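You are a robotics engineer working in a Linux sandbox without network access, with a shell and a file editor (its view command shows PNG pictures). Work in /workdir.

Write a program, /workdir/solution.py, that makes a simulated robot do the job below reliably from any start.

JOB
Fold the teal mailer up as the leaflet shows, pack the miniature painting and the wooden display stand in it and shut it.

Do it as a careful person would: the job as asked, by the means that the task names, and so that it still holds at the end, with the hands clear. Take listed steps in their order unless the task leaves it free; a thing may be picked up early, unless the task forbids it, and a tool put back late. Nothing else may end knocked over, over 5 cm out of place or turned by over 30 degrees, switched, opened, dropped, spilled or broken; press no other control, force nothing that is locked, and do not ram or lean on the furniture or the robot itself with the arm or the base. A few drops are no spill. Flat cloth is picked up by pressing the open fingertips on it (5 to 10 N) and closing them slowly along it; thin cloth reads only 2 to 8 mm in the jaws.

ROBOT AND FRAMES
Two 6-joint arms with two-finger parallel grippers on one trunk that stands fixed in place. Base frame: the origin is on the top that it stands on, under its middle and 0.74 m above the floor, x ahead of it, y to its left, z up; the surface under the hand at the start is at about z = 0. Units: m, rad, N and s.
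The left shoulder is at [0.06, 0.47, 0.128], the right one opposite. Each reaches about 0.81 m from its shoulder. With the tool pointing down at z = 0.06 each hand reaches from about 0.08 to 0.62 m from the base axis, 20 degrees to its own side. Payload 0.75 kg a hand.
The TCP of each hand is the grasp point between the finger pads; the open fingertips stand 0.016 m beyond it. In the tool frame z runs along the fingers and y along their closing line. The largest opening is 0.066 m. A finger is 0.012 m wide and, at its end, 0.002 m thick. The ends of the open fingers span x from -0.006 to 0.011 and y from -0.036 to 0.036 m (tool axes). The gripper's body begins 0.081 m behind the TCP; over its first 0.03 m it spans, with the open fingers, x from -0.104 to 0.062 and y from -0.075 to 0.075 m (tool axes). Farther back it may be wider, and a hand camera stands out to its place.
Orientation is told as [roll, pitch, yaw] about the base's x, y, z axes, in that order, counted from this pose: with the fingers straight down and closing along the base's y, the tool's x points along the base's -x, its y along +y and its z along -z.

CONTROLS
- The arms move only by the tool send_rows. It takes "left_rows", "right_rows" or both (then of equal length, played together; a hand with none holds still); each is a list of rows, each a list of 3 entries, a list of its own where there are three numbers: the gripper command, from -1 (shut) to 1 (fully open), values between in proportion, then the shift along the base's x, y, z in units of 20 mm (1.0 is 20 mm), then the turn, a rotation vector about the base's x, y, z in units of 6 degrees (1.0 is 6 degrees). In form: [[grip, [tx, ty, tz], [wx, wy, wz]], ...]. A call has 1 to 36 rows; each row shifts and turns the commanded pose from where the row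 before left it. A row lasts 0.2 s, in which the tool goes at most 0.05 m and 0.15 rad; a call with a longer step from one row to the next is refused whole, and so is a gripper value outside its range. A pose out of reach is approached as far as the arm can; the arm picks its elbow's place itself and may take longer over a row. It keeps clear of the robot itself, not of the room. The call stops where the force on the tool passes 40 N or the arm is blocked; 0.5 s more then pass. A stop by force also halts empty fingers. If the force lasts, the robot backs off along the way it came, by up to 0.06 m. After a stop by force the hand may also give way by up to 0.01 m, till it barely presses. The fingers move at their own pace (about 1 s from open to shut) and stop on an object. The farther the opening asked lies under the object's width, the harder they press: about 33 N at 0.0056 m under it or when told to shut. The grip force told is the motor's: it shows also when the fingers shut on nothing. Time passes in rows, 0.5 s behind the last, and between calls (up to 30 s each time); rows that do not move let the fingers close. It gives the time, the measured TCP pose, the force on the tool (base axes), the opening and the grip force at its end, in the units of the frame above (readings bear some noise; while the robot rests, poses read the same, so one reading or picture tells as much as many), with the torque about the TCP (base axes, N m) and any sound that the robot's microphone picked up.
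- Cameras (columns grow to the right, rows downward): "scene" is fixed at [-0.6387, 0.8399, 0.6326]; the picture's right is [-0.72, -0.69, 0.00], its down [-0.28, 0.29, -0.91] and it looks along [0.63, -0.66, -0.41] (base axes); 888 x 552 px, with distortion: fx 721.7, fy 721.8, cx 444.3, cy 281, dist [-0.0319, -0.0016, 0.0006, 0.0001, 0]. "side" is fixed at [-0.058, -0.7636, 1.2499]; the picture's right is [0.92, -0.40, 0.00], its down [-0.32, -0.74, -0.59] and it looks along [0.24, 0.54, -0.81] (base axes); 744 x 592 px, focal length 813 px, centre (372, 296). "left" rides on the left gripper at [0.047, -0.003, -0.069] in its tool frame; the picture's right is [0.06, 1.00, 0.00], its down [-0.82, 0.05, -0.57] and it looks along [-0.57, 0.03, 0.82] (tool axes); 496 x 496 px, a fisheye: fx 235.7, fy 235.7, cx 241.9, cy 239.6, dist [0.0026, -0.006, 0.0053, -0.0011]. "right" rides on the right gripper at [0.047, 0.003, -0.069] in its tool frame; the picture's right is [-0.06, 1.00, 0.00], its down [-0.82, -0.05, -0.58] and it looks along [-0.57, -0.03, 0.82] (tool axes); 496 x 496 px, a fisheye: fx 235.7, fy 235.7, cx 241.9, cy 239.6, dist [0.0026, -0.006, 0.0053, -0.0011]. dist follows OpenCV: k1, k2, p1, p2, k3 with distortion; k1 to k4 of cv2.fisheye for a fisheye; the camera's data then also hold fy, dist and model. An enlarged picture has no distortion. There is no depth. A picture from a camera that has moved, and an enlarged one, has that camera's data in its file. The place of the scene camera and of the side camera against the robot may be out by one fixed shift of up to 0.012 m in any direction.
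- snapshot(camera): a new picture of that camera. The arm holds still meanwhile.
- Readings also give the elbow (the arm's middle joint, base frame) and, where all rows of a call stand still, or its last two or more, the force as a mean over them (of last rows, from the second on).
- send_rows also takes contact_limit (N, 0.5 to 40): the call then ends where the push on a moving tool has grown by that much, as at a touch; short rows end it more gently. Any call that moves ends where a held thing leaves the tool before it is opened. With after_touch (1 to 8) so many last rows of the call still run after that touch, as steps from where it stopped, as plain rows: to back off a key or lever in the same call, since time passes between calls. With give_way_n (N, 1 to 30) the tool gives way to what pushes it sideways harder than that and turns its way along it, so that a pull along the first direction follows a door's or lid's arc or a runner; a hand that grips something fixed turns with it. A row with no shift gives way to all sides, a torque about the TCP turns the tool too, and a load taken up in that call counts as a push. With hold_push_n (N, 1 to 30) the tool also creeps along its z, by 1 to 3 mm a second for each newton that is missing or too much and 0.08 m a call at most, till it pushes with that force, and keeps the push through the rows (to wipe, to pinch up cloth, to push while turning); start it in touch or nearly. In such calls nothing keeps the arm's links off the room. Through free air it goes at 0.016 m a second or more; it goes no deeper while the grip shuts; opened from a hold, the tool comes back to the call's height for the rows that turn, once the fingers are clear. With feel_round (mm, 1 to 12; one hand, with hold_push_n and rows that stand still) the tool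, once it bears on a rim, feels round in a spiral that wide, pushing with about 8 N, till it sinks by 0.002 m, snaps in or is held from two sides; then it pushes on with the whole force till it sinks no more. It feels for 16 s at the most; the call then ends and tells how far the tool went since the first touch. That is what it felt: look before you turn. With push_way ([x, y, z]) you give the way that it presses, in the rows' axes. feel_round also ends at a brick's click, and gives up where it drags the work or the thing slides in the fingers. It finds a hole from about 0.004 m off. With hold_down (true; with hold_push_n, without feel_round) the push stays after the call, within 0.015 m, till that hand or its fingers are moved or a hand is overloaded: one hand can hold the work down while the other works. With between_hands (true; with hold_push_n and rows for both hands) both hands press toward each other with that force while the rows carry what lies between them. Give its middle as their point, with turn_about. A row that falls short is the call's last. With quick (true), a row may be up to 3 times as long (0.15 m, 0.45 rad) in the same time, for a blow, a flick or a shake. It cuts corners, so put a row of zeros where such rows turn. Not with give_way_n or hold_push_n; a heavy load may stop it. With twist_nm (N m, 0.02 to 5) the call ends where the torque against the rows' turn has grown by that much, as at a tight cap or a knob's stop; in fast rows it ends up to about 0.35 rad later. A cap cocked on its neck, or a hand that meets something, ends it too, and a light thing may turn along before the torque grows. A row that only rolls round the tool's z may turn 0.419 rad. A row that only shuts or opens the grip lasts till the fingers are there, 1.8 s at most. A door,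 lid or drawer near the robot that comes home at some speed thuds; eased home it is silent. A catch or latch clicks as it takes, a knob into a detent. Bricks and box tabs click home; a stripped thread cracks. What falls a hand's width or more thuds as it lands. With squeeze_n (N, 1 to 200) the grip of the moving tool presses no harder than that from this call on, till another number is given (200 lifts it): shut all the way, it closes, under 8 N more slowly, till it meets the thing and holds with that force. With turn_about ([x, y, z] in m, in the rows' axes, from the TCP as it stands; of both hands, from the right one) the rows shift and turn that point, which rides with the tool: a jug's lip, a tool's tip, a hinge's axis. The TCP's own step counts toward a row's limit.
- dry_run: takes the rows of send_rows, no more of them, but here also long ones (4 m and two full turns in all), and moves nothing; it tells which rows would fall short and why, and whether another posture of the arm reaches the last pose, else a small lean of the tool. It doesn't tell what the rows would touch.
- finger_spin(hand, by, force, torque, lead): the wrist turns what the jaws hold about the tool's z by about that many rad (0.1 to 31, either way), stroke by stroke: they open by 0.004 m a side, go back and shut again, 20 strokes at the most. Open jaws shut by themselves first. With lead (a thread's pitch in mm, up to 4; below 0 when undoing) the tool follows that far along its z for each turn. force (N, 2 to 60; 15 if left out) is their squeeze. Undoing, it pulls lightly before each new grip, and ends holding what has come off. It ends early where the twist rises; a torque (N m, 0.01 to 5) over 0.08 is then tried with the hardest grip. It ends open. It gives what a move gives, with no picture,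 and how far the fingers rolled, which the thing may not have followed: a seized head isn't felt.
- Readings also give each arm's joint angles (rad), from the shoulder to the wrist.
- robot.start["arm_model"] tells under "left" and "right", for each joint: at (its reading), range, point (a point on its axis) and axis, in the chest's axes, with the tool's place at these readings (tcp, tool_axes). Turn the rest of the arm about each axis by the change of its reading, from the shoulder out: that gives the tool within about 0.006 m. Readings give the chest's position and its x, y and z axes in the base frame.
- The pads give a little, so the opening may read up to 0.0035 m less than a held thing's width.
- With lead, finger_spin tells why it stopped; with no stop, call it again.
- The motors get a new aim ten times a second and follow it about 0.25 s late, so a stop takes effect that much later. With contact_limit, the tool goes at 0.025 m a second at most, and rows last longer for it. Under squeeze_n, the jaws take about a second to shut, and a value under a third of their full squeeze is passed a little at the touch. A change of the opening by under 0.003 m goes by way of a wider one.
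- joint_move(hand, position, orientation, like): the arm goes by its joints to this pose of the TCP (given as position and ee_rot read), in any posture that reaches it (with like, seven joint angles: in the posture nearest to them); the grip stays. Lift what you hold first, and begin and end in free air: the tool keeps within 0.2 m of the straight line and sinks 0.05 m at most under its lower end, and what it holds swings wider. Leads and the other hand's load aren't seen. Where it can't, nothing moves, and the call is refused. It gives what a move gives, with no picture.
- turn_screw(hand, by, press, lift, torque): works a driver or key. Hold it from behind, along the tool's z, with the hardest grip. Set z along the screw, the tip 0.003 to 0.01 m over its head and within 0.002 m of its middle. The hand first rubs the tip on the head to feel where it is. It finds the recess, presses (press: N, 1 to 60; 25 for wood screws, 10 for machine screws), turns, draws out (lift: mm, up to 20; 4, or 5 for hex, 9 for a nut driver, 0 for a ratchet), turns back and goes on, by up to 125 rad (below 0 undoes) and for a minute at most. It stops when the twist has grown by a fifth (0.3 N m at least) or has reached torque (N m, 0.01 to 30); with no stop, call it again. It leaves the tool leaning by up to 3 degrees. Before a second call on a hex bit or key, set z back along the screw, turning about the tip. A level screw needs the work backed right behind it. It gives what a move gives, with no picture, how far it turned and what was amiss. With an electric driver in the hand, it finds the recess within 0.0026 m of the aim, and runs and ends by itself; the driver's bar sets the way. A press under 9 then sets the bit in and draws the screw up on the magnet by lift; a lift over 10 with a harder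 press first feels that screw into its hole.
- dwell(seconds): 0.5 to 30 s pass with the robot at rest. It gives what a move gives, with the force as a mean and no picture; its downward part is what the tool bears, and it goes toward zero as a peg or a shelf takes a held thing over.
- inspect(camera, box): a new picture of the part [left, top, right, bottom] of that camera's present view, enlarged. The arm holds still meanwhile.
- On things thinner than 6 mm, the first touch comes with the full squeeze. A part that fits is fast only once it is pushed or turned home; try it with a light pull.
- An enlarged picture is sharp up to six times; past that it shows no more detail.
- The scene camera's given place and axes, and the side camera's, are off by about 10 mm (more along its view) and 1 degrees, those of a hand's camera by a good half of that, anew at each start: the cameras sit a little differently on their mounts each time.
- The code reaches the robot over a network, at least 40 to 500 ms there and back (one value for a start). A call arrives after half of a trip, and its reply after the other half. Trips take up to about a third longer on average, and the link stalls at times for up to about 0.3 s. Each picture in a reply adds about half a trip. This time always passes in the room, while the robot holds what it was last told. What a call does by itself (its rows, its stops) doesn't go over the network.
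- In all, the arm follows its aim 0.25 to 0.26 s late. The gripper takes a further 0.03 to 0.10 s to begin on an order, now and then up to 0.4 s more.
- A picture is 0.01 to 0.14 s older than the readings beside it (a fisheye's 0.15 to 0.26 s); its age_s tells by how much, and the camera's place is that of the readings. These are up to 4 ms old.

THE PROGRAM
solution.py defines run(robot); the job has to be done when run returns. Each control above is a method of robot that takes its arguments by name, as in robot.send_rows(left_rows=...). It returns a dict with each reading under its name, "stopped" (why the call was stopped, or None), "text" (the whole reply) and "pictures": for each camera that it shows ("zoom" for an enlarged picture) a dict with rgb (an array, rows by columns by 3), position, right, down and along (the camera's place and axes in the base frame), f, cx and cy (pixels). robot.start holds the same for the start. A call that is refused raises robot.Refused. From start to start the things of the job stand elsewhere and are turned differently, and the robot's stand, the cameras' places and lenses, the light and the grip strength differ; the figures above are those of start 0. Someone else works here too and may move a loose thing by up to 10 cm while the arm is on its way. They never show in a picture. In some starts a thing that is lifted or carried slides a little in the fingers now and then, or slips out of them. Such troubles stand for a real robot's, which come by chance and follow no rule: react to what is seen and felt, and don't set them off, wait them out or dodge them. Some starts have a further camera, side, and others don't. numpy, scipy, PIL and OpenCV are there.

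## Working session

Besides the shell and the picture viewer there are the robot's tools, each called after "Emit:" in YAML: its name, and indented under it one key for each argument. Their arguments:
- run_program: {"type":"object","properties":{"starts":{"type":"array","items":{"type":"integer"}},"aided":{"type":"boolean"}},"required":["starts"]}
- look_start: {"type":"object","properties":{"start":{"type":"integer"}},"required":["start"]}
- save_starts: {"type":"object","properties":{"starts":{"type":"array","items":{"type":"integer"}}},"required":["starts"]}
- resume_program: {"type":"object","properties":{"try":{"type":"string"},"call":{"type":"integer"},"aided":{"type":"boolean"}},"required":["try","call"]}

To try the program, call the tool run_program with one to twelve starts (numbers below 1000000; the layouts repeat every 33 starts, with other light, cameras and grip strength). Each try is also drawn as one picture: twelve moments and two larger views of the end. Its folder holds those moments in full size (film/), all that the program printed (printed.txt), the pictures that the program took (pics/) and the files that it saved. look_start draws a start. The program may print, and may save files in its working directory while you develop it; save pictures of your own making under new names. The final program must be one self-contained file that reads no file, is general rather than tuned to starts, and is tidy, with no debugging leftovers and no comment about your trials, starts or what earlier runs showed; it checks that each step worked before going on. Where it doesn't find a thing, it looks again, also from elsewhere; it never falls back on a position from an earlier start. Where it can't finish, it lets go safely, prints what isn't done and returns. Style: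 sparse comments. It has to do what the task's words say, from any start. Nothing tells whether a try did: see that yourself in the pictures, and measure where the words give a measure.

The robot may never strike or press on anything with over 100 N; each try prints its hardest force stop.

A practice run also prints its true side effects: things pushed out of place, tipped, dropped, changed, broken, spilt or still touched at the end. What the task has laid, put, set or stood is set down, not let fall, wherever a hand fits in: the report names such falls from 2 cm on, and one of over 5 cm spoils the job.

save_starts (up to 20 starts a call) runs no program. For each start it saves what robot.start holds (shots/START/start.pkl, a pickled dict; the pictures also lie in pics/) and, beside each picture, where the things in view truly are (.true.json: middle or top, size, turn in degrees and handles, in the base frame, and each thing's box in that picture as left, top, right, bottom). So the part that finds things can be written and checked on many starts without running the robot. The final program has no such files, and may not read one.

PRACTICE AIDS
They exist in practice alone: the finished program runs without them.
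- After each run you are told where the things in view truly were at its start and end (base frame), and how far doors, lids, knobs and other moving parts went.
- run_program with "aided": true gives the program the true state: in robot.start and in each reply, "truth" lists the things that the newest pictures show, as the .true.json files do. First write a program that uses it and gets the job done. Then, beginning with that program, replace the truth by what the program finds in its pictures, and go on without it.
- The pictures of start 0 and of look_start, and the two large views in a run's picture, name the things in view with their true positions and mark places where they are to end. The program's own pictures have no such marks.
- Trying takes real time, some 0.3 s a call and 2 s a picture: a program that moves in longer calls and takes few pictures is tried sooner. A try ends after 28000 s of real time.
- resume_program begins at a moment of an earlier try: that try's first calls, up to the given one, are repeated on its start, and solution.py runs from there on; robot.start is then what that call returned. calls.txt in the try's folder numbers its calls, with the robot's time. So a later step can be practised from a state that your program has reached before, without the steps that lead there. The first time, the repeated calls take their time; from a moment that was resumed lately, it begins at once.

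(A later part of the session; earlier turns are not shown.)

View /workdir/pics/side0.png

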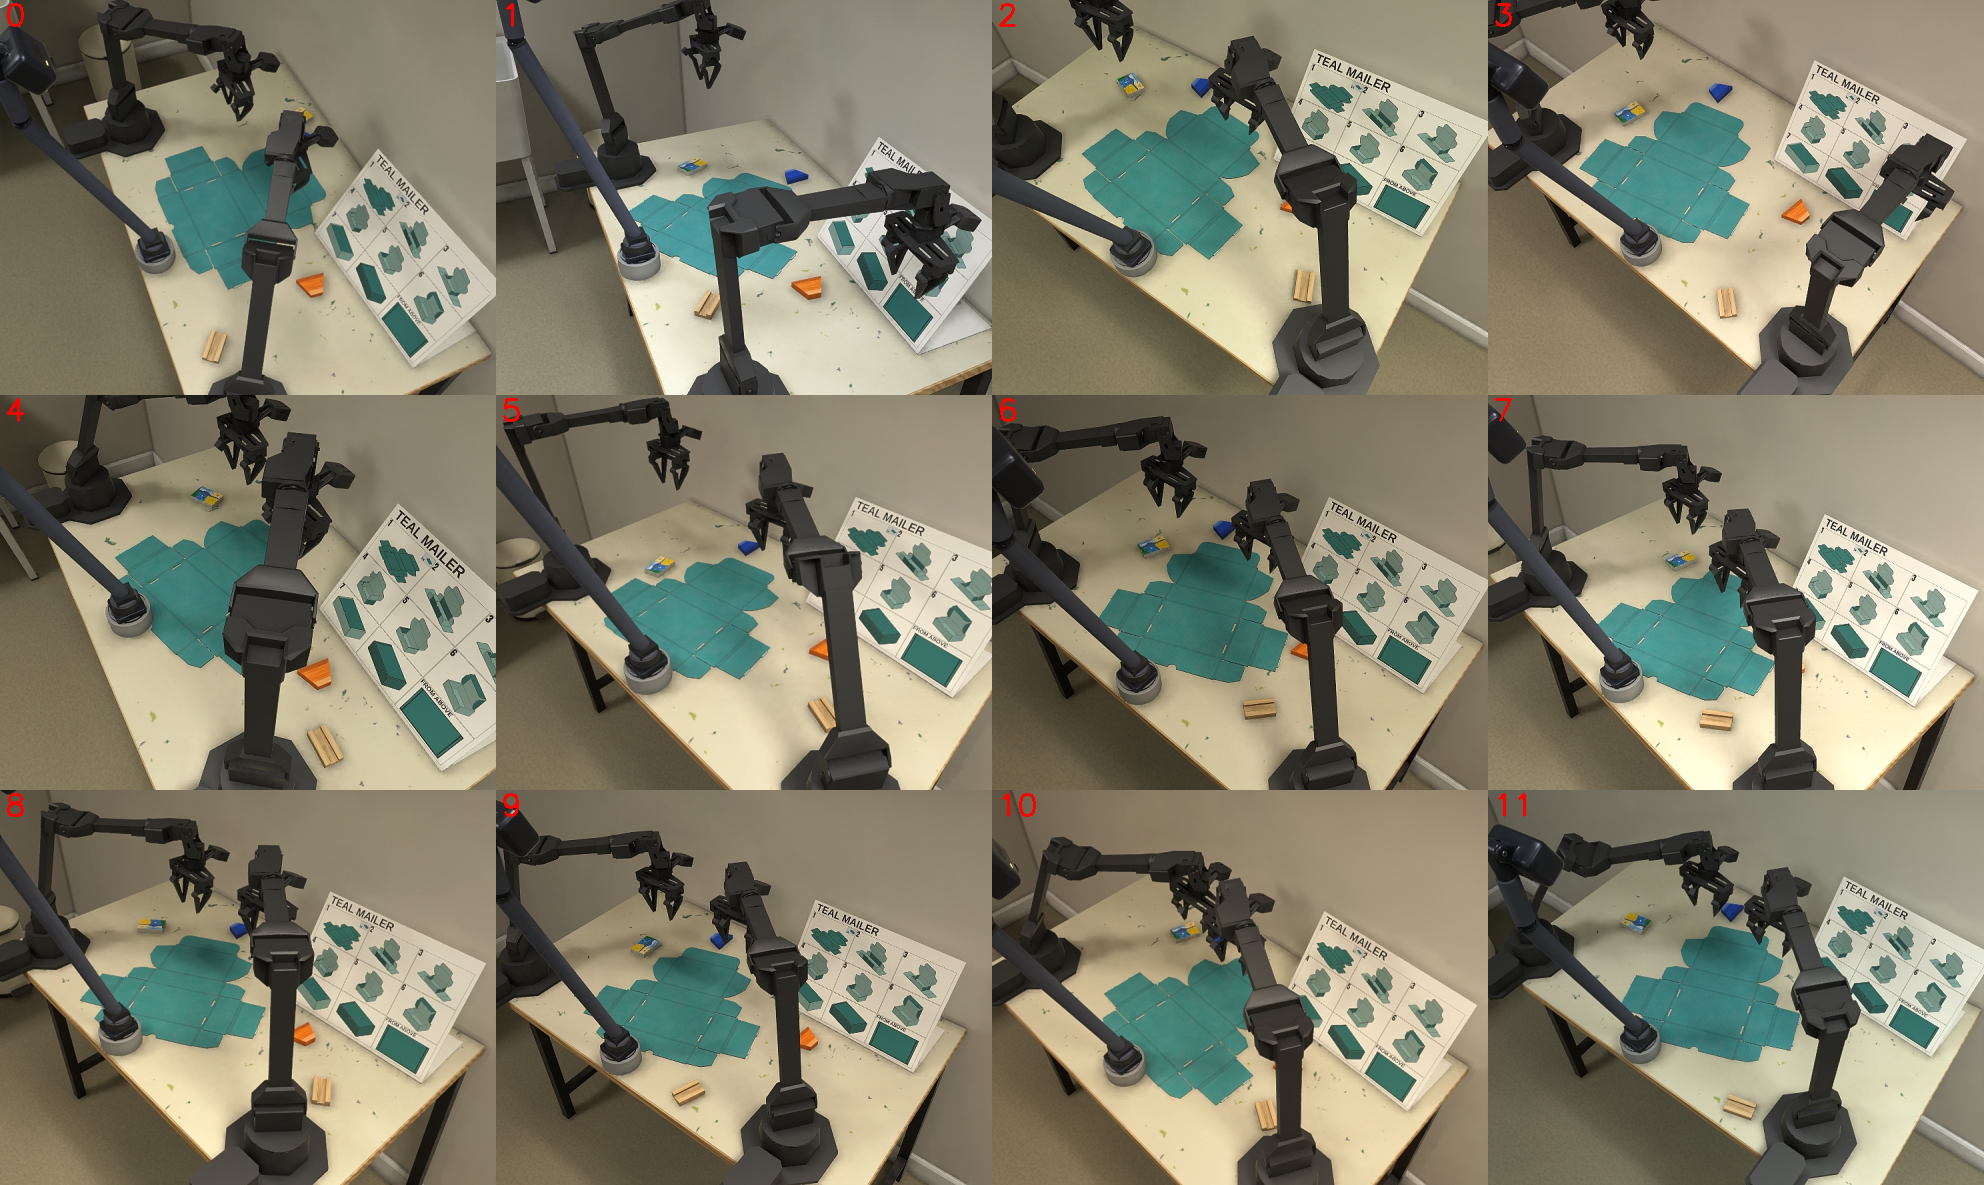

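```bash
cd /workdir; cat > solution.py <<'E'
import numpy as np, pickle, cv2
def run(robot):
    print(dir(robot))
    print(robot.start['truth'])
    k=0
    for box in [[540,90,744,252],[640,130,744,230],[560,140,664,240],[540,190,644,290],[500,100,604,200],[480,160,584,260],[130,140,290,300],[230,280,390,440],[240,130,400,290],[130,240,290,400]]:
        r=robot.inspect(camera='side',box=box)
        print(r['text'], {a:b for a,b in r['pictures']['zoom'].items() if a!='rgb'}, r['pictures']['zoom']['rgb'].shape)
E

```

```text
(no output)
```

View /workdir/shots/2/pics/000_side.png

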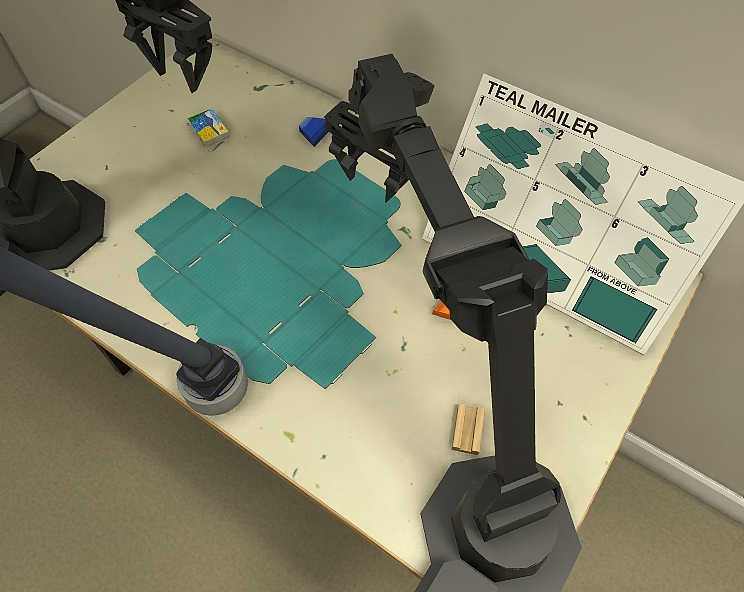

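```bash
cd /workdir; cat > solution.py <<'E'
import numpy as np, pickle, cv2
def run(robot):
    print(dir(robot))
    print(robot.start['truth'])
    r=robot.send_rows(right_rows=[[1,[-0.3,-1.0,0.3],[0,0,0]]]*16)
    print(r['text'])
    for box in [[420,70,744,360],[465,90,565,180],[540,125,640,215],[625,165,725,255],[440,145,540,235],[515,180,615,270],[595,215,695,305],[420,200,580,320],[120,150,420,400],[130,180,290,320],[230,270,390,400]]:
        r=robot.inspect(camera='side',box=box)
        print({a:b for a,b in r['pictures']['zoom'].items() if a!='rgb'}, r['pictures']['zoom']['rgb'].shape)
    print(r['text'])
E

```

```text
(no output)
```

Emit:
run_program:
  starts: [2]
  aided: true

```text
start 2: the program ran to its end; ended at 5 s after 12 calls; force stops 0; side effects: none; picture: runs/003_start2/film.png
truly, at the start (base frame, m): teal mailer middle [0.179, 0.086, 0.002], turned -96.0 degrees; miniature painting middle [0.418, 0.399, 0.008], turned -112.0 degrees; teal mailer inside top [0.183, 0.086, 0.003], turned -96.0 degrees; wooden display stand middle [0.162, -0.361, 0.008], turned -157.0 degrees; teal mailer right lid wing middle [0.361, -0.055, 0.002], turned to 0.0 degrees (shut 90.0, open 0.0); teal mailer right back ear middle [0.261, -0.058, 0.002], turned to 0.0 degrees (shut 90.0, open 0.0); teal mailer lid middle [0.373, 0.065, 0.002], turned to -0.0 degrees (shut 90.0, open 0.0); teal mailer back wall middle [0.277, 0.076, 0.002], turned to -0.0 degrees (shut 90.0, open 0.0); orange colour block middle [0.338, -0.24, 0.008], turned -7.0 degrees; teal mailer right outer wall middle [0.164, -0.053, 0.002], turned to 0.0 degrees (shut 90.0, open 0.0); teal mailer tuck flap middle [0.465, 0.055, 0.002], turned to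 -0.0 degrees (shut 90.0, open 0.0); teal mailer right wall top middle [0.16, -0.087, 0.002], turned to 0.0 degrees (shut 90.0, open 0.0); teal mailer right inner wall middle [0.157, -0.121, 0.002], turned to 0.0 degrees (shut 90.0, open 0.0); teal mailer left back ear middle [0.29, 0.21, 0.002], turned to 0.0 degrees (shut 90.0, open 0.0); teal mailer left outer wall middle [0.194, 0.226, 0.002], turned to 0.0 degrees (shut 90.0, open 0.0); teal mailer left lid wing middle [0.387, 0.185, 0.002], turned to 0.0 degrees (shut 90.0, open 0.0)
truly, at the end (base frame, m): teal mailer middle [0.179, 0.086, 0.002], turned -96.0 degrees; miniature painting middle [0.418, 0.399, 0.008], turned -112.0 degrees; teal mailer inside top [0.183, 0.086, 0.003], turned -96.0 degrees; wooden display stand middle [0.162, -0.361, 0.008], turned -157.0 degrees; teal mailer left back ear middle [0.29, 0.21, 0.002], turned to 0.0 degrees (shut 90.0, open 0.0); teal mailer left outer wall middle [0.194, 0.226, 0.002], turned to 0.0 degrees (shut 90.0, open 0.0); teal mailer left wall top middle [0.198, 0.26, 0.002], turned to 0.0 degrees (shut 90.0, open 0.0); teal mailer left inner wall middle [0.202, 0.294, 0.002], turned to 0.0 degrees (shut 90.0, open 0.0); teal mailer left lid wing middle [0.387, 0.185, 0.002], turned to 0.0 degrees (shut 90.0, open 0.0); orange colour block middle [0.338, -0.24, 0.008], turned -7.0 degrees; teal mailer back wall middle [0.277, 0.076, 0.002], turned to -0.0 degrees (shut 90.0, open 0.0); leaflet middle [0.525, -0.32, 0.133], turned -89.0 degrees; teal mailer left front ear middle [0.098, 0.231, 0.002], turned to -0.0 degrees (shut 90.0, open 0.0); teal mailer lid middle [0.373, 0.065, 0.002], turned to -0.0 degrees (shut 90.0, open 0.0); teal mailer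 front wall middle [0.082, 0.097, 0.002], turned to 0.0 degrees (shut 90.0, open 0.0); teal mailer tuck flap middle [0.465, 0.055, 0.002], turned to -0.0 degrees (shut 90.0, open 0.0)
truly, parts that move: teal mailer right lid wing turns from 90 (shut) to 0 (open) degrees: 0 at the start, 0 to 0 on the way, 0 at the end; teal mailer right back ear turns from 90 (shut) to 0 (open) degrees: 0 at the start, 0 to 0 on the way, 0 at the end; teal mailer lid turns from 90 (shut) to 0 (open) degrees: -0 at the start, -0 to -0 on the way, -0 at the end; teal mailer back wall turns from 90 (shut) to 0 (open) degrees: -0 at the start, -0 to -0 on the way, -0 at the end; teal mailer right outer wall turns from 90 (shut) to 0 (open) degrees: 0 at the start, 0 to 0 on the way, 0 at the end; teal mailer tuck flap turns from 90 (shut) to 0 (open) degrees: -0 at the start, -0 to -0 on the way, -0 at the end; teal mailer right wall top turns from 90 (shut) to 0 (open) degrees: 0 at the start, 0 to 0 on the way, 0 at the end; teal mailer right inner wall turns from 90 (shut) to 0 (open) degrees: 0 at the start, 0 to 0 on the way, 0 at the end
14,  0.    ]), 'down': array([-0.6955, -0.4829, -0.5321]), 'along': array([ 0.4371,  0.3035, -0.8467]), 'f': 4124.4, 'cx': -568.6, 'cy': 1355.0, 'age_s': 0.078} (592, 744, 3)
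{'position': array([-0.2012, -0.4362,  0.9195]), 'right': array([ 0.5703, -0.8214,  0.    ]), 'down': array([-0.6955, -0.4829, -0.5321]), 'along': array([ 0.4371,  0.3035, -0.8467]), 'f': 4124.4, 'cx': -1062.0, 'cy': 1124.8, 'age_s': 0.055} (592, 744, 3)
{'position': array([-0.2012, -0.4362,  0.9195]), 'right': array([ 0.5703, -0.8214,  0.    ]), 'down': array([-0.6955, -0.4829, -0.5321]), 'along': array([ 0.4371,  0.3035, -0.8467]), 'f': 4124.4, 'cx': -1621.1, 'cy': 861.7, 'age_s': 0.089} (592, 744, 3)
{'position': array([-0.2012, -0.4362,  0.9195]), 'right': array([ 0.5703, -0.8214,  0.    ]), 'down': array([-0.6955, -0.4829, -0.5321]), 'along': array([ 0.4371,  0.3035, -0.8467]), 'f': 4124.4, 'cx': -404.2, 'cy': 993.2, 'age_s': 0.066} (592, 744, 3)
{'position': array([-0.2012, -0.4362,  0.9195]), 'right': array([ 0.5703, -0.8214,  0.    ]), 'down': array([-0.6955, -0.4829, -0.5321]), 'along': array([ 0.4371,  0.3035, -0.8467]), 'f': 4124.4, 'cx': -897.5, 'cy': 763.0, 'age_s': 0.053} (592, 744, 3)
{'position': array([-0.2012, -0.4362,  0.9195]), 'right': array([ 0.5703, -0.8214,  0.    ]), 'down': array([-0.6955, -0.4829, -0.5321]), 'along': array([ 0.4371,  0.3035, -0.8467]), 'f': 4124.4, 'cx': -1423.7, 'cy': 532.8, 'age_s': 0.086} (592, 744, 3)
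{'position': array([-0.2012, -0.4362,  0.9195]), 'right': array([ 0.5703, -0.8214,  0.    ]), 'down': array([-0.6955, -0.4829, -0.5321]), 'along': array([ 0.4371,  0.3035, -0.8467]), 'f': 2915.7, 'cx': -223.2, 'cy': 463.4, 'age_s': 0.063} (592, 744, 3)
{'position': array([-0.2012, -0.4362,  0.9195]), 'right': array([ 0.5703, -0.8214,  0.    ]), 'down': array([-0.6955, -0.4829, -0.5321]), 'along': array([ 0.4371,  0.3035, -0.8467]), 'f': 1484.8, 'cx': 613.5, 'cy': 345.7, 'age_s': 0.096} (592, 744, 3)
{'position': array([-0.2012, -0.4362,  0.9195]), 'right': array([ 0.5703, -0.8214,  0.    ]), 'down': array([-0.6955, -0.4829, -0.5321]), 'along': array([ 0.4371,  0.3035, -0.8467]), 'f': 2651.4, 'cx': 1057.0, 'cy': 490.5, 'age_s': 0.063} (592, 744, 3)
{'position': array([-0.2012, -0.4362,  0.9195]), 'right': array([ 0.5703, -0.8214,  0.    ]), 'down': array([-0.6955, -0.4829, -0.5321]), 'along': array([ 0.4371,  0.3035, -0.8467]), 'f': 2855.4, 'cx': 654.3, 'cy': 118.4, 'age_s': 0.107} (592, 744, 3)
4.55 times; it has an f, cx and cy of its own
```

```bash
cd /workdir; ls runs/003_start2 runs/003_start2/*/; head -c 2500 runs/003_start2/printed.txt; cat runs/003_start2/calls.txt
```

```text
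runs/003_start2:
calls.txt
film
film.png
pics
printed.txt
solution.py

runs/003_start2/film/:
00_0s.png
01_0s.png
02_0s.png
03_0s.png
04_0s.png
05_0s.png
06_5s.png
07_5s.png
08_5s.png
09_5s.png
10_5s.png
11_5s.png

runs/003_start2/pics/:
000_left.json
000_left.png
000_right.json
000_right.png
000_scene.json
000_scene.png
000_side.json
000_side.png
002_zoom.json
002_zoom.png
003_zoom.json
003_zoom.png
004_zoom.json
004_zoom.png
005_zoom.json
005_zoom.png
006_zoom.json
006_zoom.png
007_zoom.json
007_zoom.png
008_zoom.json
008_zoom.png
009_zoom.json
009_zoom.png
010_zoom.json
010_zoom.png
011_zoom.json
011_zoom.png
012_zoom.json
012_zoom.png
['Refused', '__class__', '__delattr__', '__dict__', '__dir__', '__doc__', '__eq__', '__firstlineno__', '__format__', '__ge__', '__getattr__', '__getattribute__', '__getstate__', '__gt__', '__hash__', '__init__', '__init_subclass__', '__le__', '__lt__', '__module__', '__ne__', '__new__', '__reduce__', '__reduce_ex__', '__repr__', '__setattr__', '__sizeof__', '__static_attributes__', '__str__', '__subclasshook__', '__weakref__', '_answer', '_n', 'start']
[{'name': 'teal mailer', 'centre': [0.179, 0.086, 0.002], 'size': [0.216, 0.133, 0.003], 'yaw': -96.0, 'tilt': 0, 'foot_top_z': [0.0, 0.003]}, {'name': 'miniature painting', 'centre': [0.418, 0.399, 0.008], 'size': [0.08, 0.055, 0.016], 'yaw': -112.0, 'tilt': 0, 'foot_top_z': [0.0, 0.016]}, {'name': 'teal mailer inside', 'top': [0.183, 0.086, 0.003], 'size': [0.172, 0.106], 'yaw': -96.0}, {'name': 'wooden display stand', 'centre': [0.162, -0.361, 0.008], 'size': [0.07, 0.04, 0.016], 'yaw': -157.0, 'tilt': 0, 'foot_top_z': [0.0, 0.016]}, {'name': 'teal mailer right lid wing', 'centre': [0.361, -0.055, 0.002], 'handles': [[0.373, -0.078, 0.002]], 'moves': 'turns', 'axis': [-0.99, 0.11, 0.0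], 'pivot': [0.36, -0.031, 0.002], 'now': 0.0, 'shut_open': [90.0, 0.0]}, {'name': 'teal mailer right back ear', 'centre': [0.261, -0.058, 0.002], 'handles': [[0.254, -0.082, 0.002]], 'moves': 'turns', 'axis': [-0.99, 0.11, 0.0], 'pivot': [0.266, -0.029, 0.002], 'now': 0.0, 'shut_open': [90.0, 0.0]}, {'name': 'teal mailer lid', 'centre': [0.373, 0.065, 0.002], 'moves': 'turns', 'axis': [-0.11, -0.99, 0.0], 'pivot': [0.308, 0.072, 0.002], 'now': -0.0, 'shut_open': [90.0, 0.0]}, {'name': 'teal mailer back wall', 'centre': [0.277, 0.076, 0.002], 'moves': 'turns', 'axis': [-0.11, -0.99, 0.0], 'pivot': [0.245, 0.079, 0.002], 'now': -0.0, 'shut_open': [90.0, 0.0]}, {'name': 'orange colour block', 'centre': [0.338, -0.24, 0.008], 'size': [0.074, 0.052, 0.016], 'yaw': -7.0, 'tilt': 0, 'foot_top_z': [0.0, 0.016]}, {'name': 'teal mailer right outer wall', 'centre': [0.164, -0.053, 0.002], 'moves': 'turns', 'axis': [-0.99, 0.11, 0.0], 'pivot': [0.168, -0.021, 0.002], 'now': 0.0, 'shut_open': [90.0, 0.0]}, {'name': 'teal mailer tuck flap', 'centre': [0.465, 0.055, 0.002], 'handles': [[0.485, 0.053, 0.002]], 'moves': 'turns', 'axis': [-0.11, -0.99, 0.0], 'pivot': [0.437, 0.058, 0.002], 'now': -0.0, 'shut_open': [90.0, 0.0]}, {'name': 'teal mailer right wall top', 'centre': [0.16, -0.087, 0.002], 'moves': 'turns', 'axis': [-0.99, 0.11, 0.01 3.8 s send_rows
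2 3.9 s inspect
3 4.0 s inspect
4 4.1 s inspect
5 4.2 s inspect
6 4.3 s inspect
7 4.4 s inspect
8 4.5 s inspect
9 4.6 s inspect
10 4.7 s inspect
11 4.8 s inspect
12 5.0 s inspect
```

```bash
cd /workdir; cat > mont.py <<'E'
import cv2,numpy as np,sys
def mont(files,out,cols=3,w=620):
    ims=[]
    for f in files:
        im=cv2.imread(f) if isinstance(f,str) else f
        h=int(im.shape[0]*w/im.shape[1])
        im=cv2.resize(im,(w,h),interpolation=cv2.INTER_AREA)
        if isinstance(f,str): cv2.putText(im,f.split('/')[-1][:-4],(4,16),0,0.55,(0,0,255),2)
        ims.append(im)
    H=max(i.shape[0] for i in ims)
    ims=[np.pad(i,((0,H-i.shape[0]),(0,0),(0,0))) for i in ims]
    while len(ims)%cols: ims.append(np.zeros_like(ims[0]))
    cv2.imwrite(out,np.vstack([np.hstack(ims[i:i+cols]) for i in range(0,len(ims),cols)]))
if __name__=='__main__':
    mont(sys.argv[4:],sys.argv[1],int(sys.argv[2]),int(sys.argv[3]))
E
python3 mont.py pics/m.png 3 620 runs/003_start2/pics/00[3-8]_zoom.png;python3 mont.py pics/m2.png 2 744 runs/003_start2/pics/{009,010,011,012}_zoom.png
```

```text
(no output)
```

View /workdir/pics/m.png

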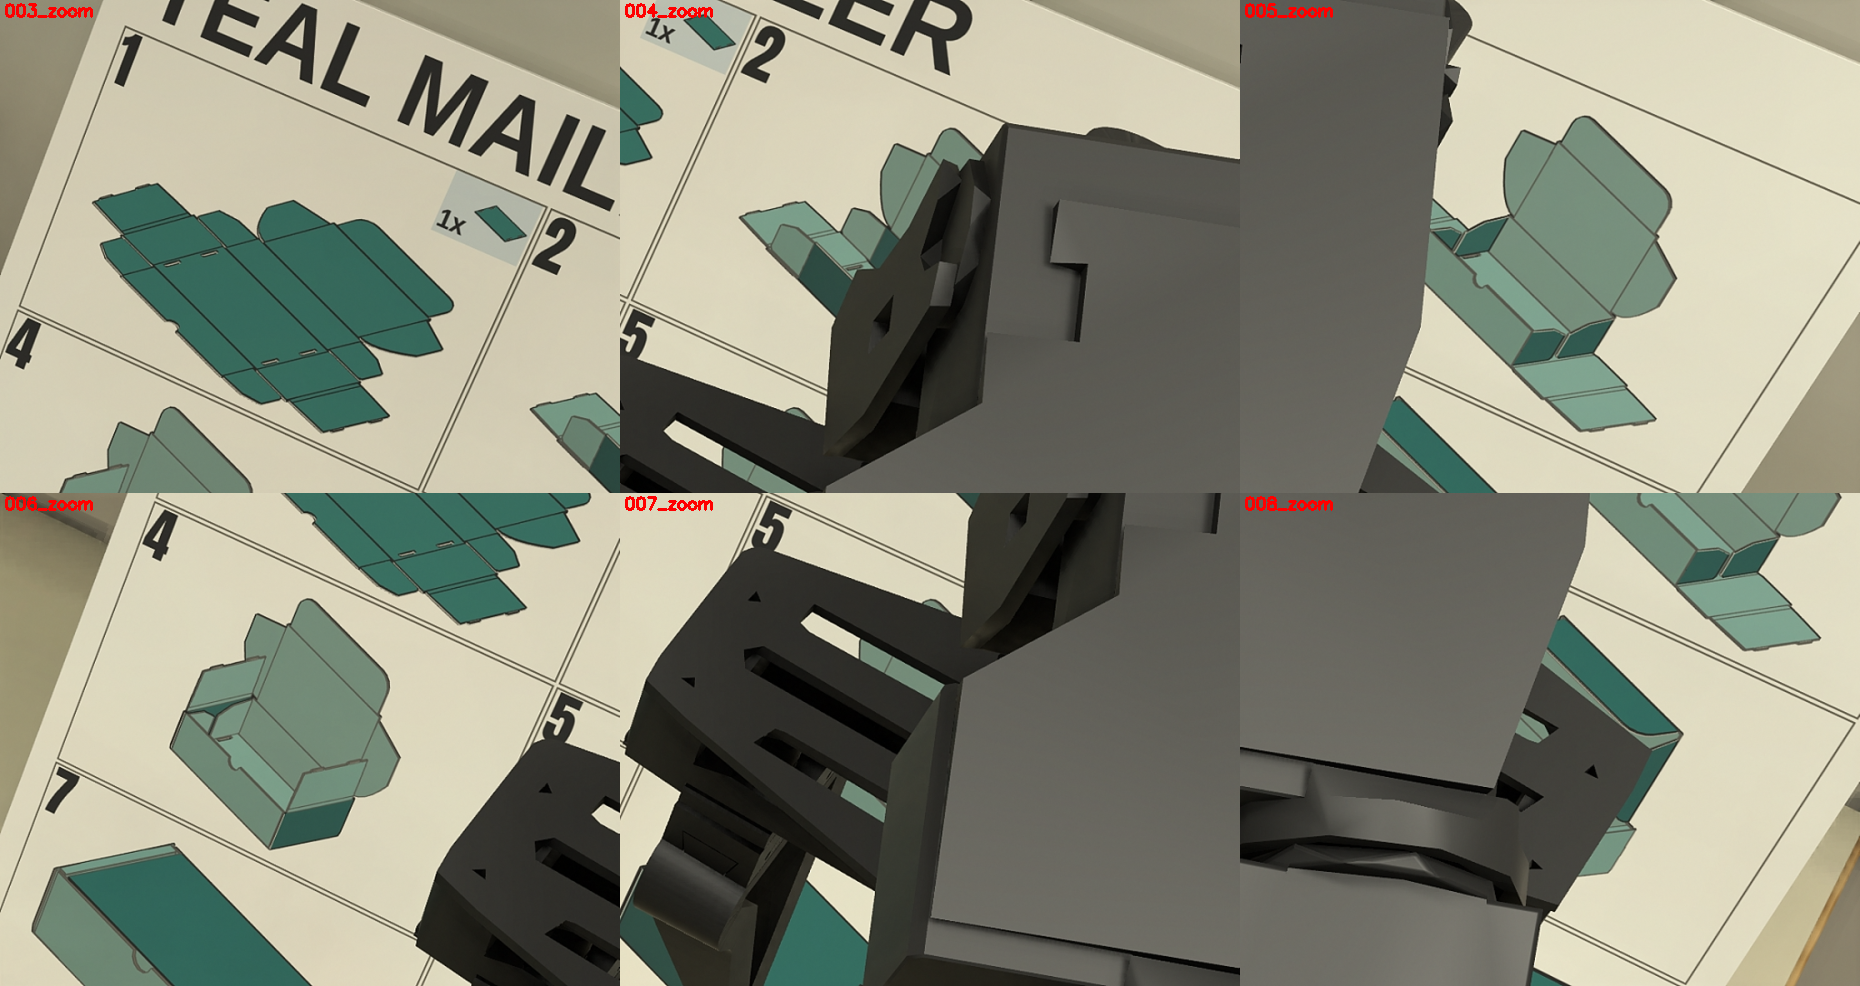

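View /workdir/pics/m2.png

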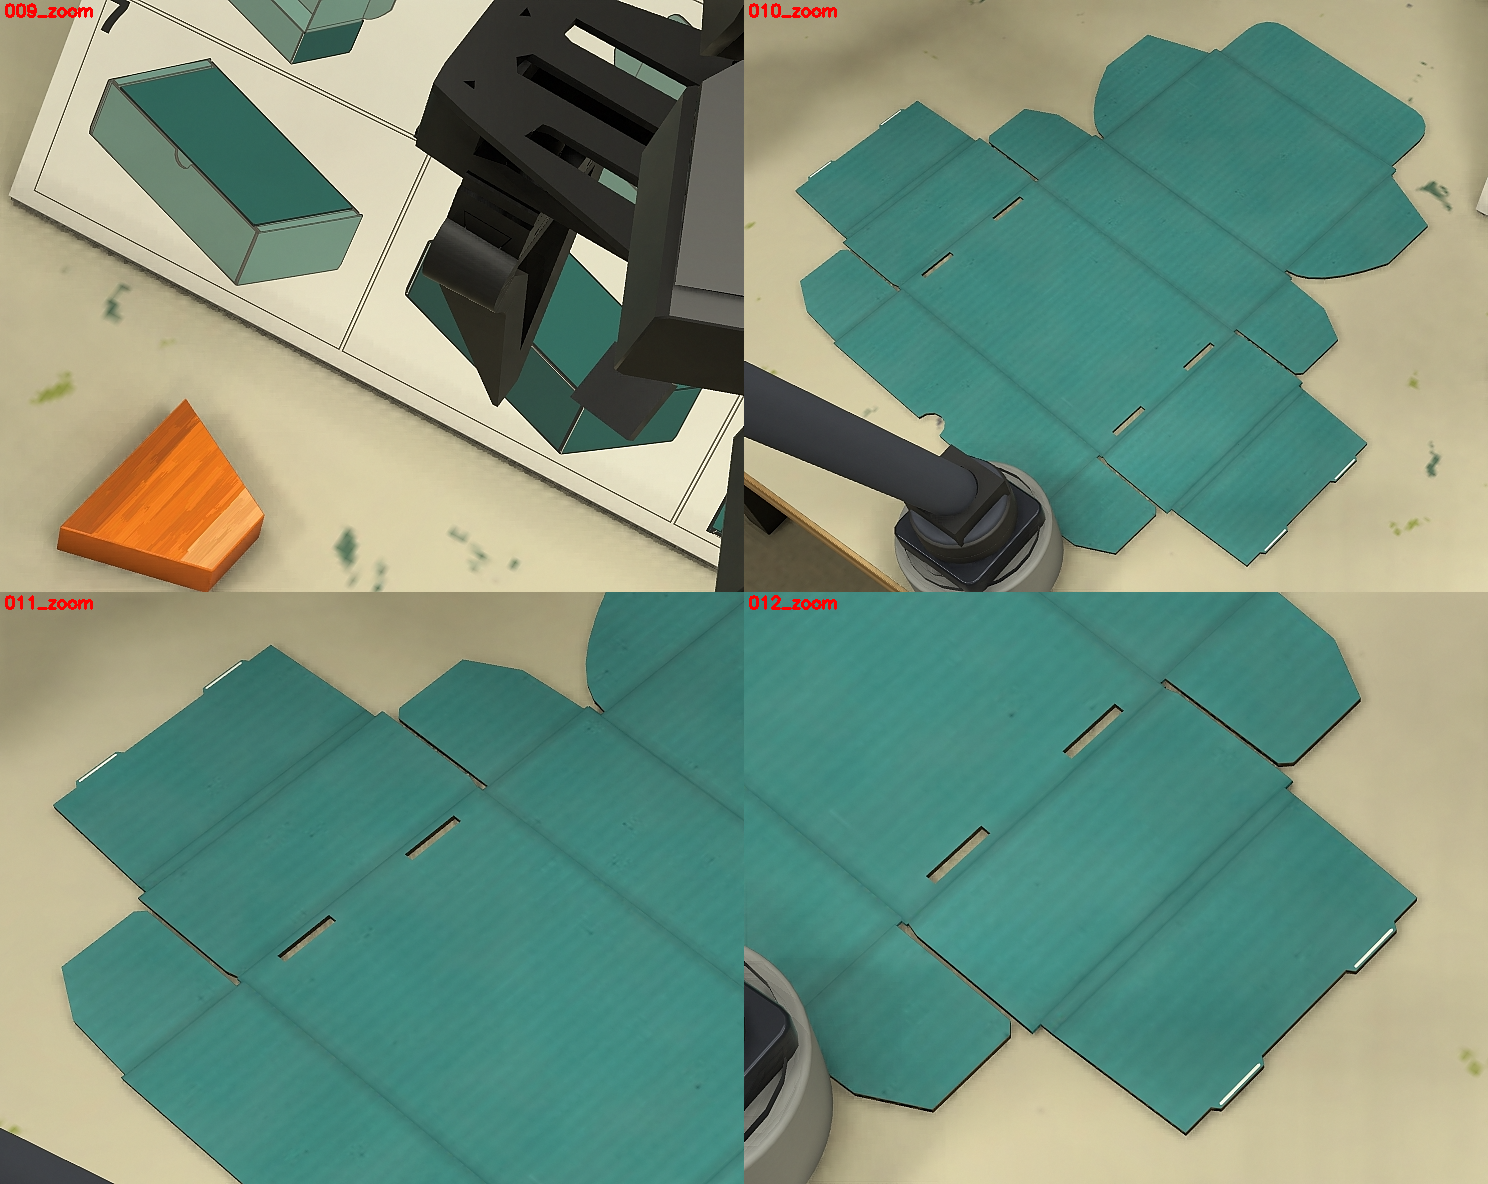

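```bash
cd /workdir; cat > solution.py <<'E'
import numpy as np, pickle, cv2
def run(robot):
    for box in [[540,125,640,215],[515,180,615,270],[595,215,695,305],[560,250,680,360]]:
        r=robot.inspect(camera='side',box=box)
    r=robot.inspect(camera='side',box=[180,95,240,155])
    r=robot.inspect(camera='side',box=[435,395,500,460])
E
cat > geo.py <<'E'
import json,numpy as np
acc={}
for s in range(33):
    T={}
    for c in ['scene','side','left','right']:
        d=json.load(open(f'shots/{s}/pics/000_{c}.true.json'))
        for t in d['things']: T[t['name']]=t
    m=T['teal mailer']; c=np.array(m['centre'][:2])
    if 'teal mailer tuck flap' not in T: continue
    v=np.array(T['teal mailer tuck flap']['pivot'][:2])-c; v/=np.linalg.norm(v)
    R=np.array([v,[-v[1],v[0]]])
    for n,t in T.items():
        if n.startswith('teal mailer '):
            for k in ['centre','pivot','top']:
                if k in t: acc.setdefault((n[12:],k),[]).append(R@(np.array(t[k][:2])-c))
            if 'handles' in t: acc.setdefault((n[12:],'handle'),[]).append(R@(np.array(t['handles'][0][:2])-c))
for k in sorted(acc): print(k,len(acc[k]),np.round(np.mean(acc[k],0)*1000,1))
E
python3 geo.py
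```

```text
('back wall', 'centre') 29 [98.1 -0. ]
('back wall', 'pivot') 29 [66.5  0.1]
('front wall', 'centre') 1 [-97.5   0.1]
('front wall', 'pivot') 1 [-67.1   0.3]
('inside', 'top') 29 [ 4. -0.]
('left back ear', 'centre') 27 [ 96.7 134.9]
('left back ear', 'handle') 27 [ 92.7 159.4]
('left back ear', 'pivot') 27 [ 98.7 104.9]
('left front ear', 'centre') 1 [-96.8 133.6]
('left front ear', 'handle') 1 [-93.6 158.5]
('left front ear', 'pivot') 1 [-98.8 104.4]
('left inner wall', 'centre') 6 [-2.000e-01  2.088e+02]
('left inner wall', 'handle') 6 [-1.000e-01  2.324e+02]
('left inner wall', 'pivot') 6 [  0.  177.8]
('left lid wing', 'centre') 27 [196.  120.6]
('left lid wing', 'handle') 27 [210.5 143. ]
('left lid wing', 'pivot') 27 [192.9  96.9]
('left outer wall', 'centre') 17 [-1.000e-01  1.399e+02]
('left outer wall', 'pivot') 17 [1.000e-01 1.083e+02]
('left wall top', 'centre') 9 [  0.2 174.8]
('left wall top', 'pivot') 9 [  0.3 171.3]
('lid', 'centre') 29 [ 1.944e+02 -1.000e-01]
('lid', 'pivot') 29 [129.5  -0. ]
('right back ear', 'centre') 27 [  96.7 -134.8]
('right back ear', 'handle') 27 [  92.7 -159.4]
('right back ear', 'pivot') 27 [  98.6 -104.9]
('right front ear', 'centre') 7 [ -96.8 -135. ]
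('right front ear', 'handle') 7 [ -92.7 -159.6]
('right front ear', 'pivot') 7 [ -98.7 -105.2]
('right inner wall', 'centre') 26 [  -0. -209.]
('right inner wall', 'handle') 26 [   0.  -232.4]
('right inner wall', 'pivot') 26 [-1.000e-01 -1.781e+02]
('right lid wing', 'centre') 24 [ 196.  -120.6]
('right lid wing', 'handle') 24 [ 210.4 -142.9]
('right lid wing', 'pivot') 24 [192.8 -97. ]
('right outer wall', 'centre') 25 [-1.000e-01 -1.401e+02]
('right outer wall', 'pivot') 25 [  -0.  -108.4]
('right wall top', 'centre') 25 [-1.000e-01 -1.749e+02]
('right wall top', 'pivot') 25 [-1.000e-01 -1.712e+02]
('tuck flap', 'centre') 29 [287.3   0. ]
('tuck flap', 'handle') 29 [307.3  -0. ]
('tuck flap', 'pivot') 29 [259.1   0. ]
```

Emit:
run_program:
  starts: [2]

```text
start 2: the program ran to its end; ended at 1 s after 6 calls; force stops 0; side effects: none; picture: runs/004_start2/film.png
truly, at the start (base frame, m): teal mailer middle [0.179, 0.086, 0.002], turned -96.0 degrees; miniature painting middle [0.418, 0.399, 0.008], turned -112.0 degrees; teal mailer inside top [0.183, 0.086, 0.003], turned -96.0 degrees; wooden display stand middle [0.162, -0.361, 0.008], turned -157.0 degrees; teal mailer right lid wing middle [0.361, -0.055, 0.002], turned to 0.0 degrees (shut 90.0, open 0.0); teal mailer right back ear middle [0.261, -0.058, 0.002], turned to 0.0 degrees (shut 90.0, open 0.0); teal mailer lid middle [0.373, 0.065, 0.002], turned to -0.0 degrees (shut 90.0, open 0.0); teal mailer back wall middle [0.277, 0.076, 0.002], turned to -0.0 degrees (shut 90.0, open 0.0); orange colour block middle [0.338, -0.24, 0.008], turned -7.0 degrees; teal mailer right outer wall middle [0.164, -0.053, 0.002], turned to 0.0 degrees (shut 90.0, open 0.0); teal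 mailer tuck flap middle [0.465, 0.055, 0.002], turned to -0.0 degrees (shut 90.0, open 0.0); teal mailer right wall top middle [0.16, -0.087, 0.002], turned to 0.0 degrees (shut 90.0, open 0.0); teal mailer right inner wall middle [0.157, -0.121, 0.002], turned to 0.0 degrees (shut 90.0, open 0.0); teal mailer left back ear middle [0.29, 0.21, 0.002], turned to 0.0 degrees (shut 90.0, open 0.0); teal mailer left outer wall middle [0.194, 0.226, 0.002], turned to 0.0 degrees (shut 90.0, open 0.0); teal mailer left lid wing middle [0.387, 0.185, 0.002], turned to 0.0 degrees (shut 90.0, open 0.0)
truly, at the end (base frame, m): teal mailer middle [0.179, 0.086, 0.002], turned -96.0 degrees; miniature painting middle [0.418, 0.399, 0.008], turned -112.0 degrees; teal mailer inside top [0.183, 0.086, 0.003], turned -96.0 degrees; wooden display stand middle [0.162, -0.361, 0.008], turned -157.0 degrees; teal mailer right lid wing middle [0.361, -0.055, 0.002], turned to 0.0 degrees (shut 90.0, open 0.0); teal mailer right back ear middle [0.261, -0.058, 0.002], turned to 0.0 degrees (shut 90.0, open 0.0); teal mailer lid middle [0.373, 0.065, 0.002], turned to -0.0 degrees (shut 90.0, open 0.0); teal mailer back wall middle [0.277, 0.076, 0.002], turned to -0.0 degrees (shut 90.0, open 0.0); orange colour block middle [0.338, -0.24, 0.008], turned -7.0 degrees; teal mailer tuck flap middle [0.465, 0.055, 0.002], turned to -0.0 degrees (shut 90.0, open 0.0); teal mailer right outer wall middle [0.164, -0.053, 0.002], turned to 0.0 degrees (shut 90.0, open 0.0); teal mailer right wall top middle [0.16, -0.087, 0.002], turned to 0.0 degrees (shut 90.0, open 0.0); teal mailer right inner wall middle [0.157, -0.121, 0.002], turned to 0.0 degrees (shut 90.0, open 0.0); teal mailer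 left back ear middle [0.29, 0.21, 0.002], turned to 0.0 degrees (shut 90.0, open 0.0); teal mailer left lid wing middle [0.387, 0.185, 0.002], turned to 0.0 degrees (shut 90.0, open 0.0); teal mailer left outer wall middle [0.194, 0.226, 0.002], turned to 0.0 degrees (shut 90.0, open 0.0)
truly, parts that move: teal mailer right lid wing turns from 90 (shut) to 0 (open) degrees: 0 at the start, 0 to 0 on the way, 0 at the end; teal mailer right back ear turns from 90 (shut) to 0 (open) degrees: 0 at the start, 0 to 0 on the way, 0 at the end; teal mailer lid turns from 90 (shut) to 0 (open) degrees: -0 at the start, -0 to -0 on the way, -0 at the end; teal mailer back wall turns from 90 (shut) to 0 (open) degrees: -0 at the start, -0 to -0 on the way, -0 at the end; teal mailer right outer wall turns from 90 (shut) to 0 (open) degrees: 0 at the start, 0 to 0 on the way, 0 at the end; teal mailer tuck flap turns from 90 (shut) to 0 (open) degrees: -0 at the start, -0 to -0 on the way, -0 at the end; teal mailer right wall top turns from 90 (shut) to 0 (open) degrees: 0 at the start, 0 to 0 on the way, 0 at the end; teal mailer right inner wall turns from 90 (shut) to 0 (open) degrees: 0 at the start, 0 to 0 on the way, 0 at the end
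```

```bash
cd /workdir; python3 mont.py pics/m.png 3 560 runs/004_start2/pics/00[1-6]_zoom.png
```

```text
(no output)
```

View /workdir/pics/m.png

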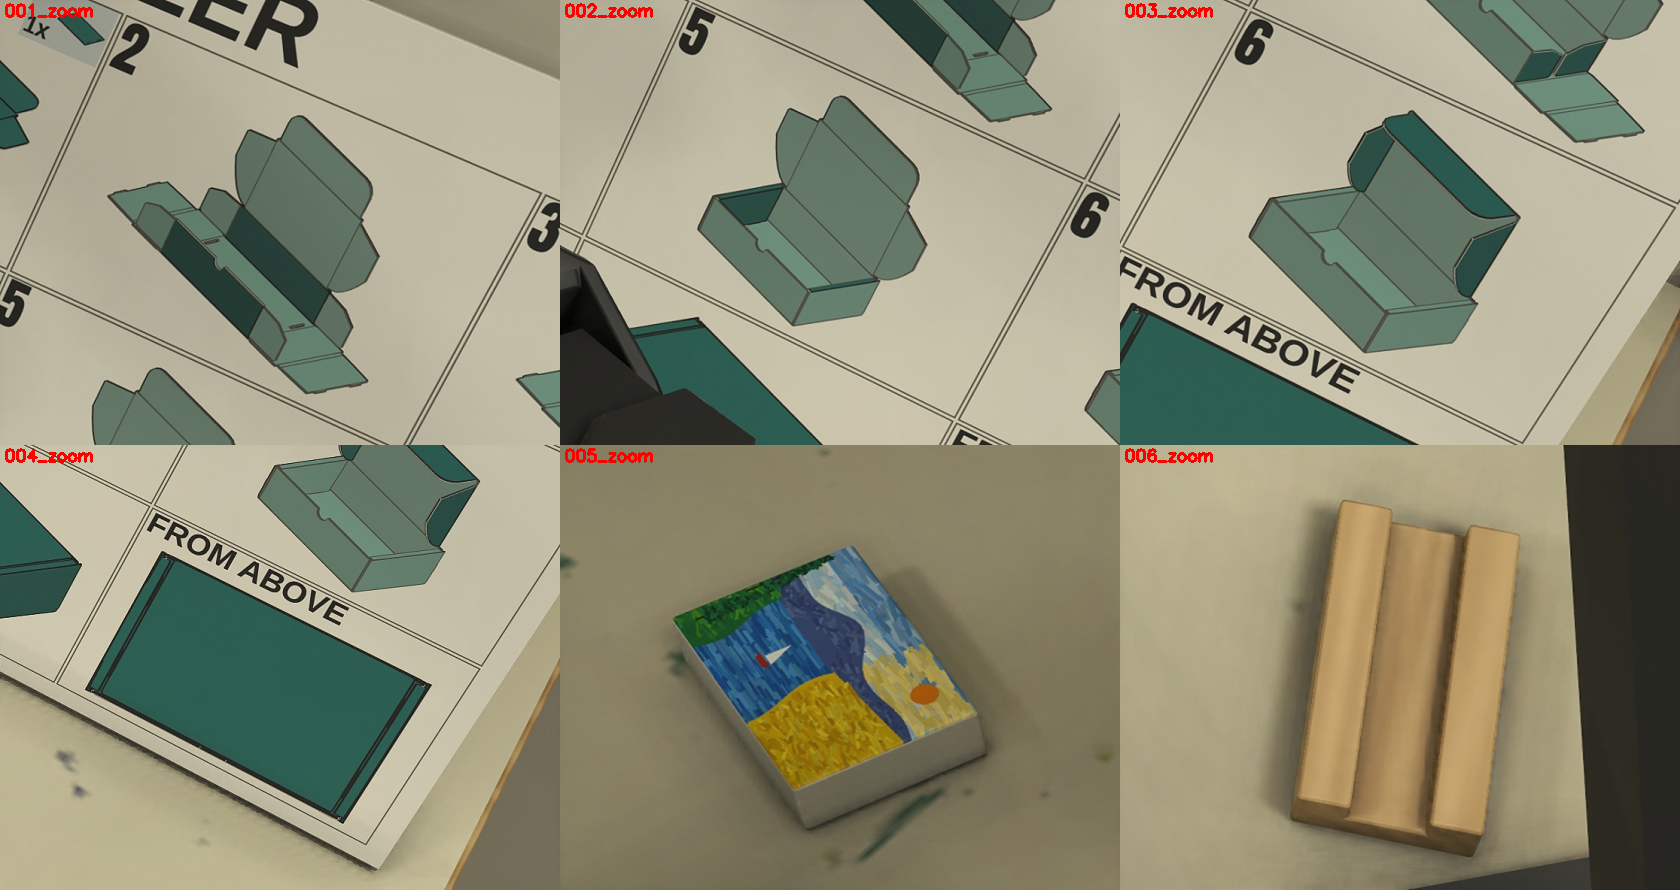

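```bash
cd /workdir; pip list 2>/dev/null | head -40; cat > lib0.py <<'E'
import numpy as np, pickle, cv2, time
from scipy.spatial.transform import Rotation as Rot
np.set_printoptions(precision=4,suppress=True,linewidth=200)
R0=np.diag([-1.,1,-1])
def rv(v): return Rot.from_rotvec(v).as_matrix()
def lg(R): return Rot.from_matrix(R).as_rotvec()
def Rx(d): return rv([np.radians(d),0,0])
def Ry(d): return rv([0,np.radians(d),0])
def Rz(d): return rv([0,0,np.radians(d)])
def unit(v): v=np.asarray(v,float); return v/np.linalg.norm(v)
def pose(r,h): return np.array(r[h+'_position'],float),Rot.from_euler('xyz',r[h+'_ee_rot']).as_matrix()@R0
E
cat lib0.py > solution.py; cat >> solution.py <<'E'
def run(robot):
    r=robot.start
    p,R=pose(r,'right'); p0=p.copy()
    def mv(d,w=(0,0,0),n=4,g=1,**k):
        nonlocal p
        r=robot.send_rows(right_rows=[[g,[x/n/0.02 for x in d],[x/n/6 for x in w]]]*n,**k)
        p=p+d
        q,Q=pose(r,'right')
        print(r['time'],'cmd',p,'err',(q-p)*1000,r['right_ee_rot'],'F',r['right_force'],r['stopped'],list(r['pictures']))
        return r
    print(p)
    for i in range(3): r=mv([0,0,0])
    print(r['text'])
    for d in [[0,0,-0.05],[0,0,0],[0,0,0.05],[0,0,0],[0.05,0,0],[-0.05,0,0],[0,0.05,0],[0,-0.05,0],[0.002,0,0],[0.002,0,0],[0.002,0,0],[0.002,0,0],[-0.002,0,0],[-0.002,0,0],[-0.002,0,0],[-0.002,0,0],[0,0,-0.002],[0,0,-0.002],[0,0,-0.002],[0,0,0.002],[0,0,0.002],[0,0,0.002]]:
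        mv(d)
    r=mv(list(np.array([0.18,0.03,0.06])-p),n=12,g=-1)
    r=mv([0,0,-0.07],n=12,g=-1,contact_limit=4)
    print(r['text'])
    r=mv([0,0,0],n=3,g=-1)
    r=mv([0,0,-0.005],n=3,g=-1)
    r=mv([0,0,-0.005],n=3,g=-1)
    r=mv([0,0,-0.005],n=3,g=-1)
    r=mv([0,0,-0.005],n=3,g=-1)
    r=mv([0,0,0],n=3,g=-1)
    for c in ['right','side','scene']: robot.snapshot(camera=c)
    robot.inspect(camera='side',box=[190,170,340,320])
    robot.inspect(camera='right',box=[180,120,320,260])
    r=mv([0,0,0.05],n=3,g=-1)
    r=robot.dry_run(right_rows=[[1,[0,20,0],[0,0,0]]])
    print(r)
E
```

```text
(no output)
```

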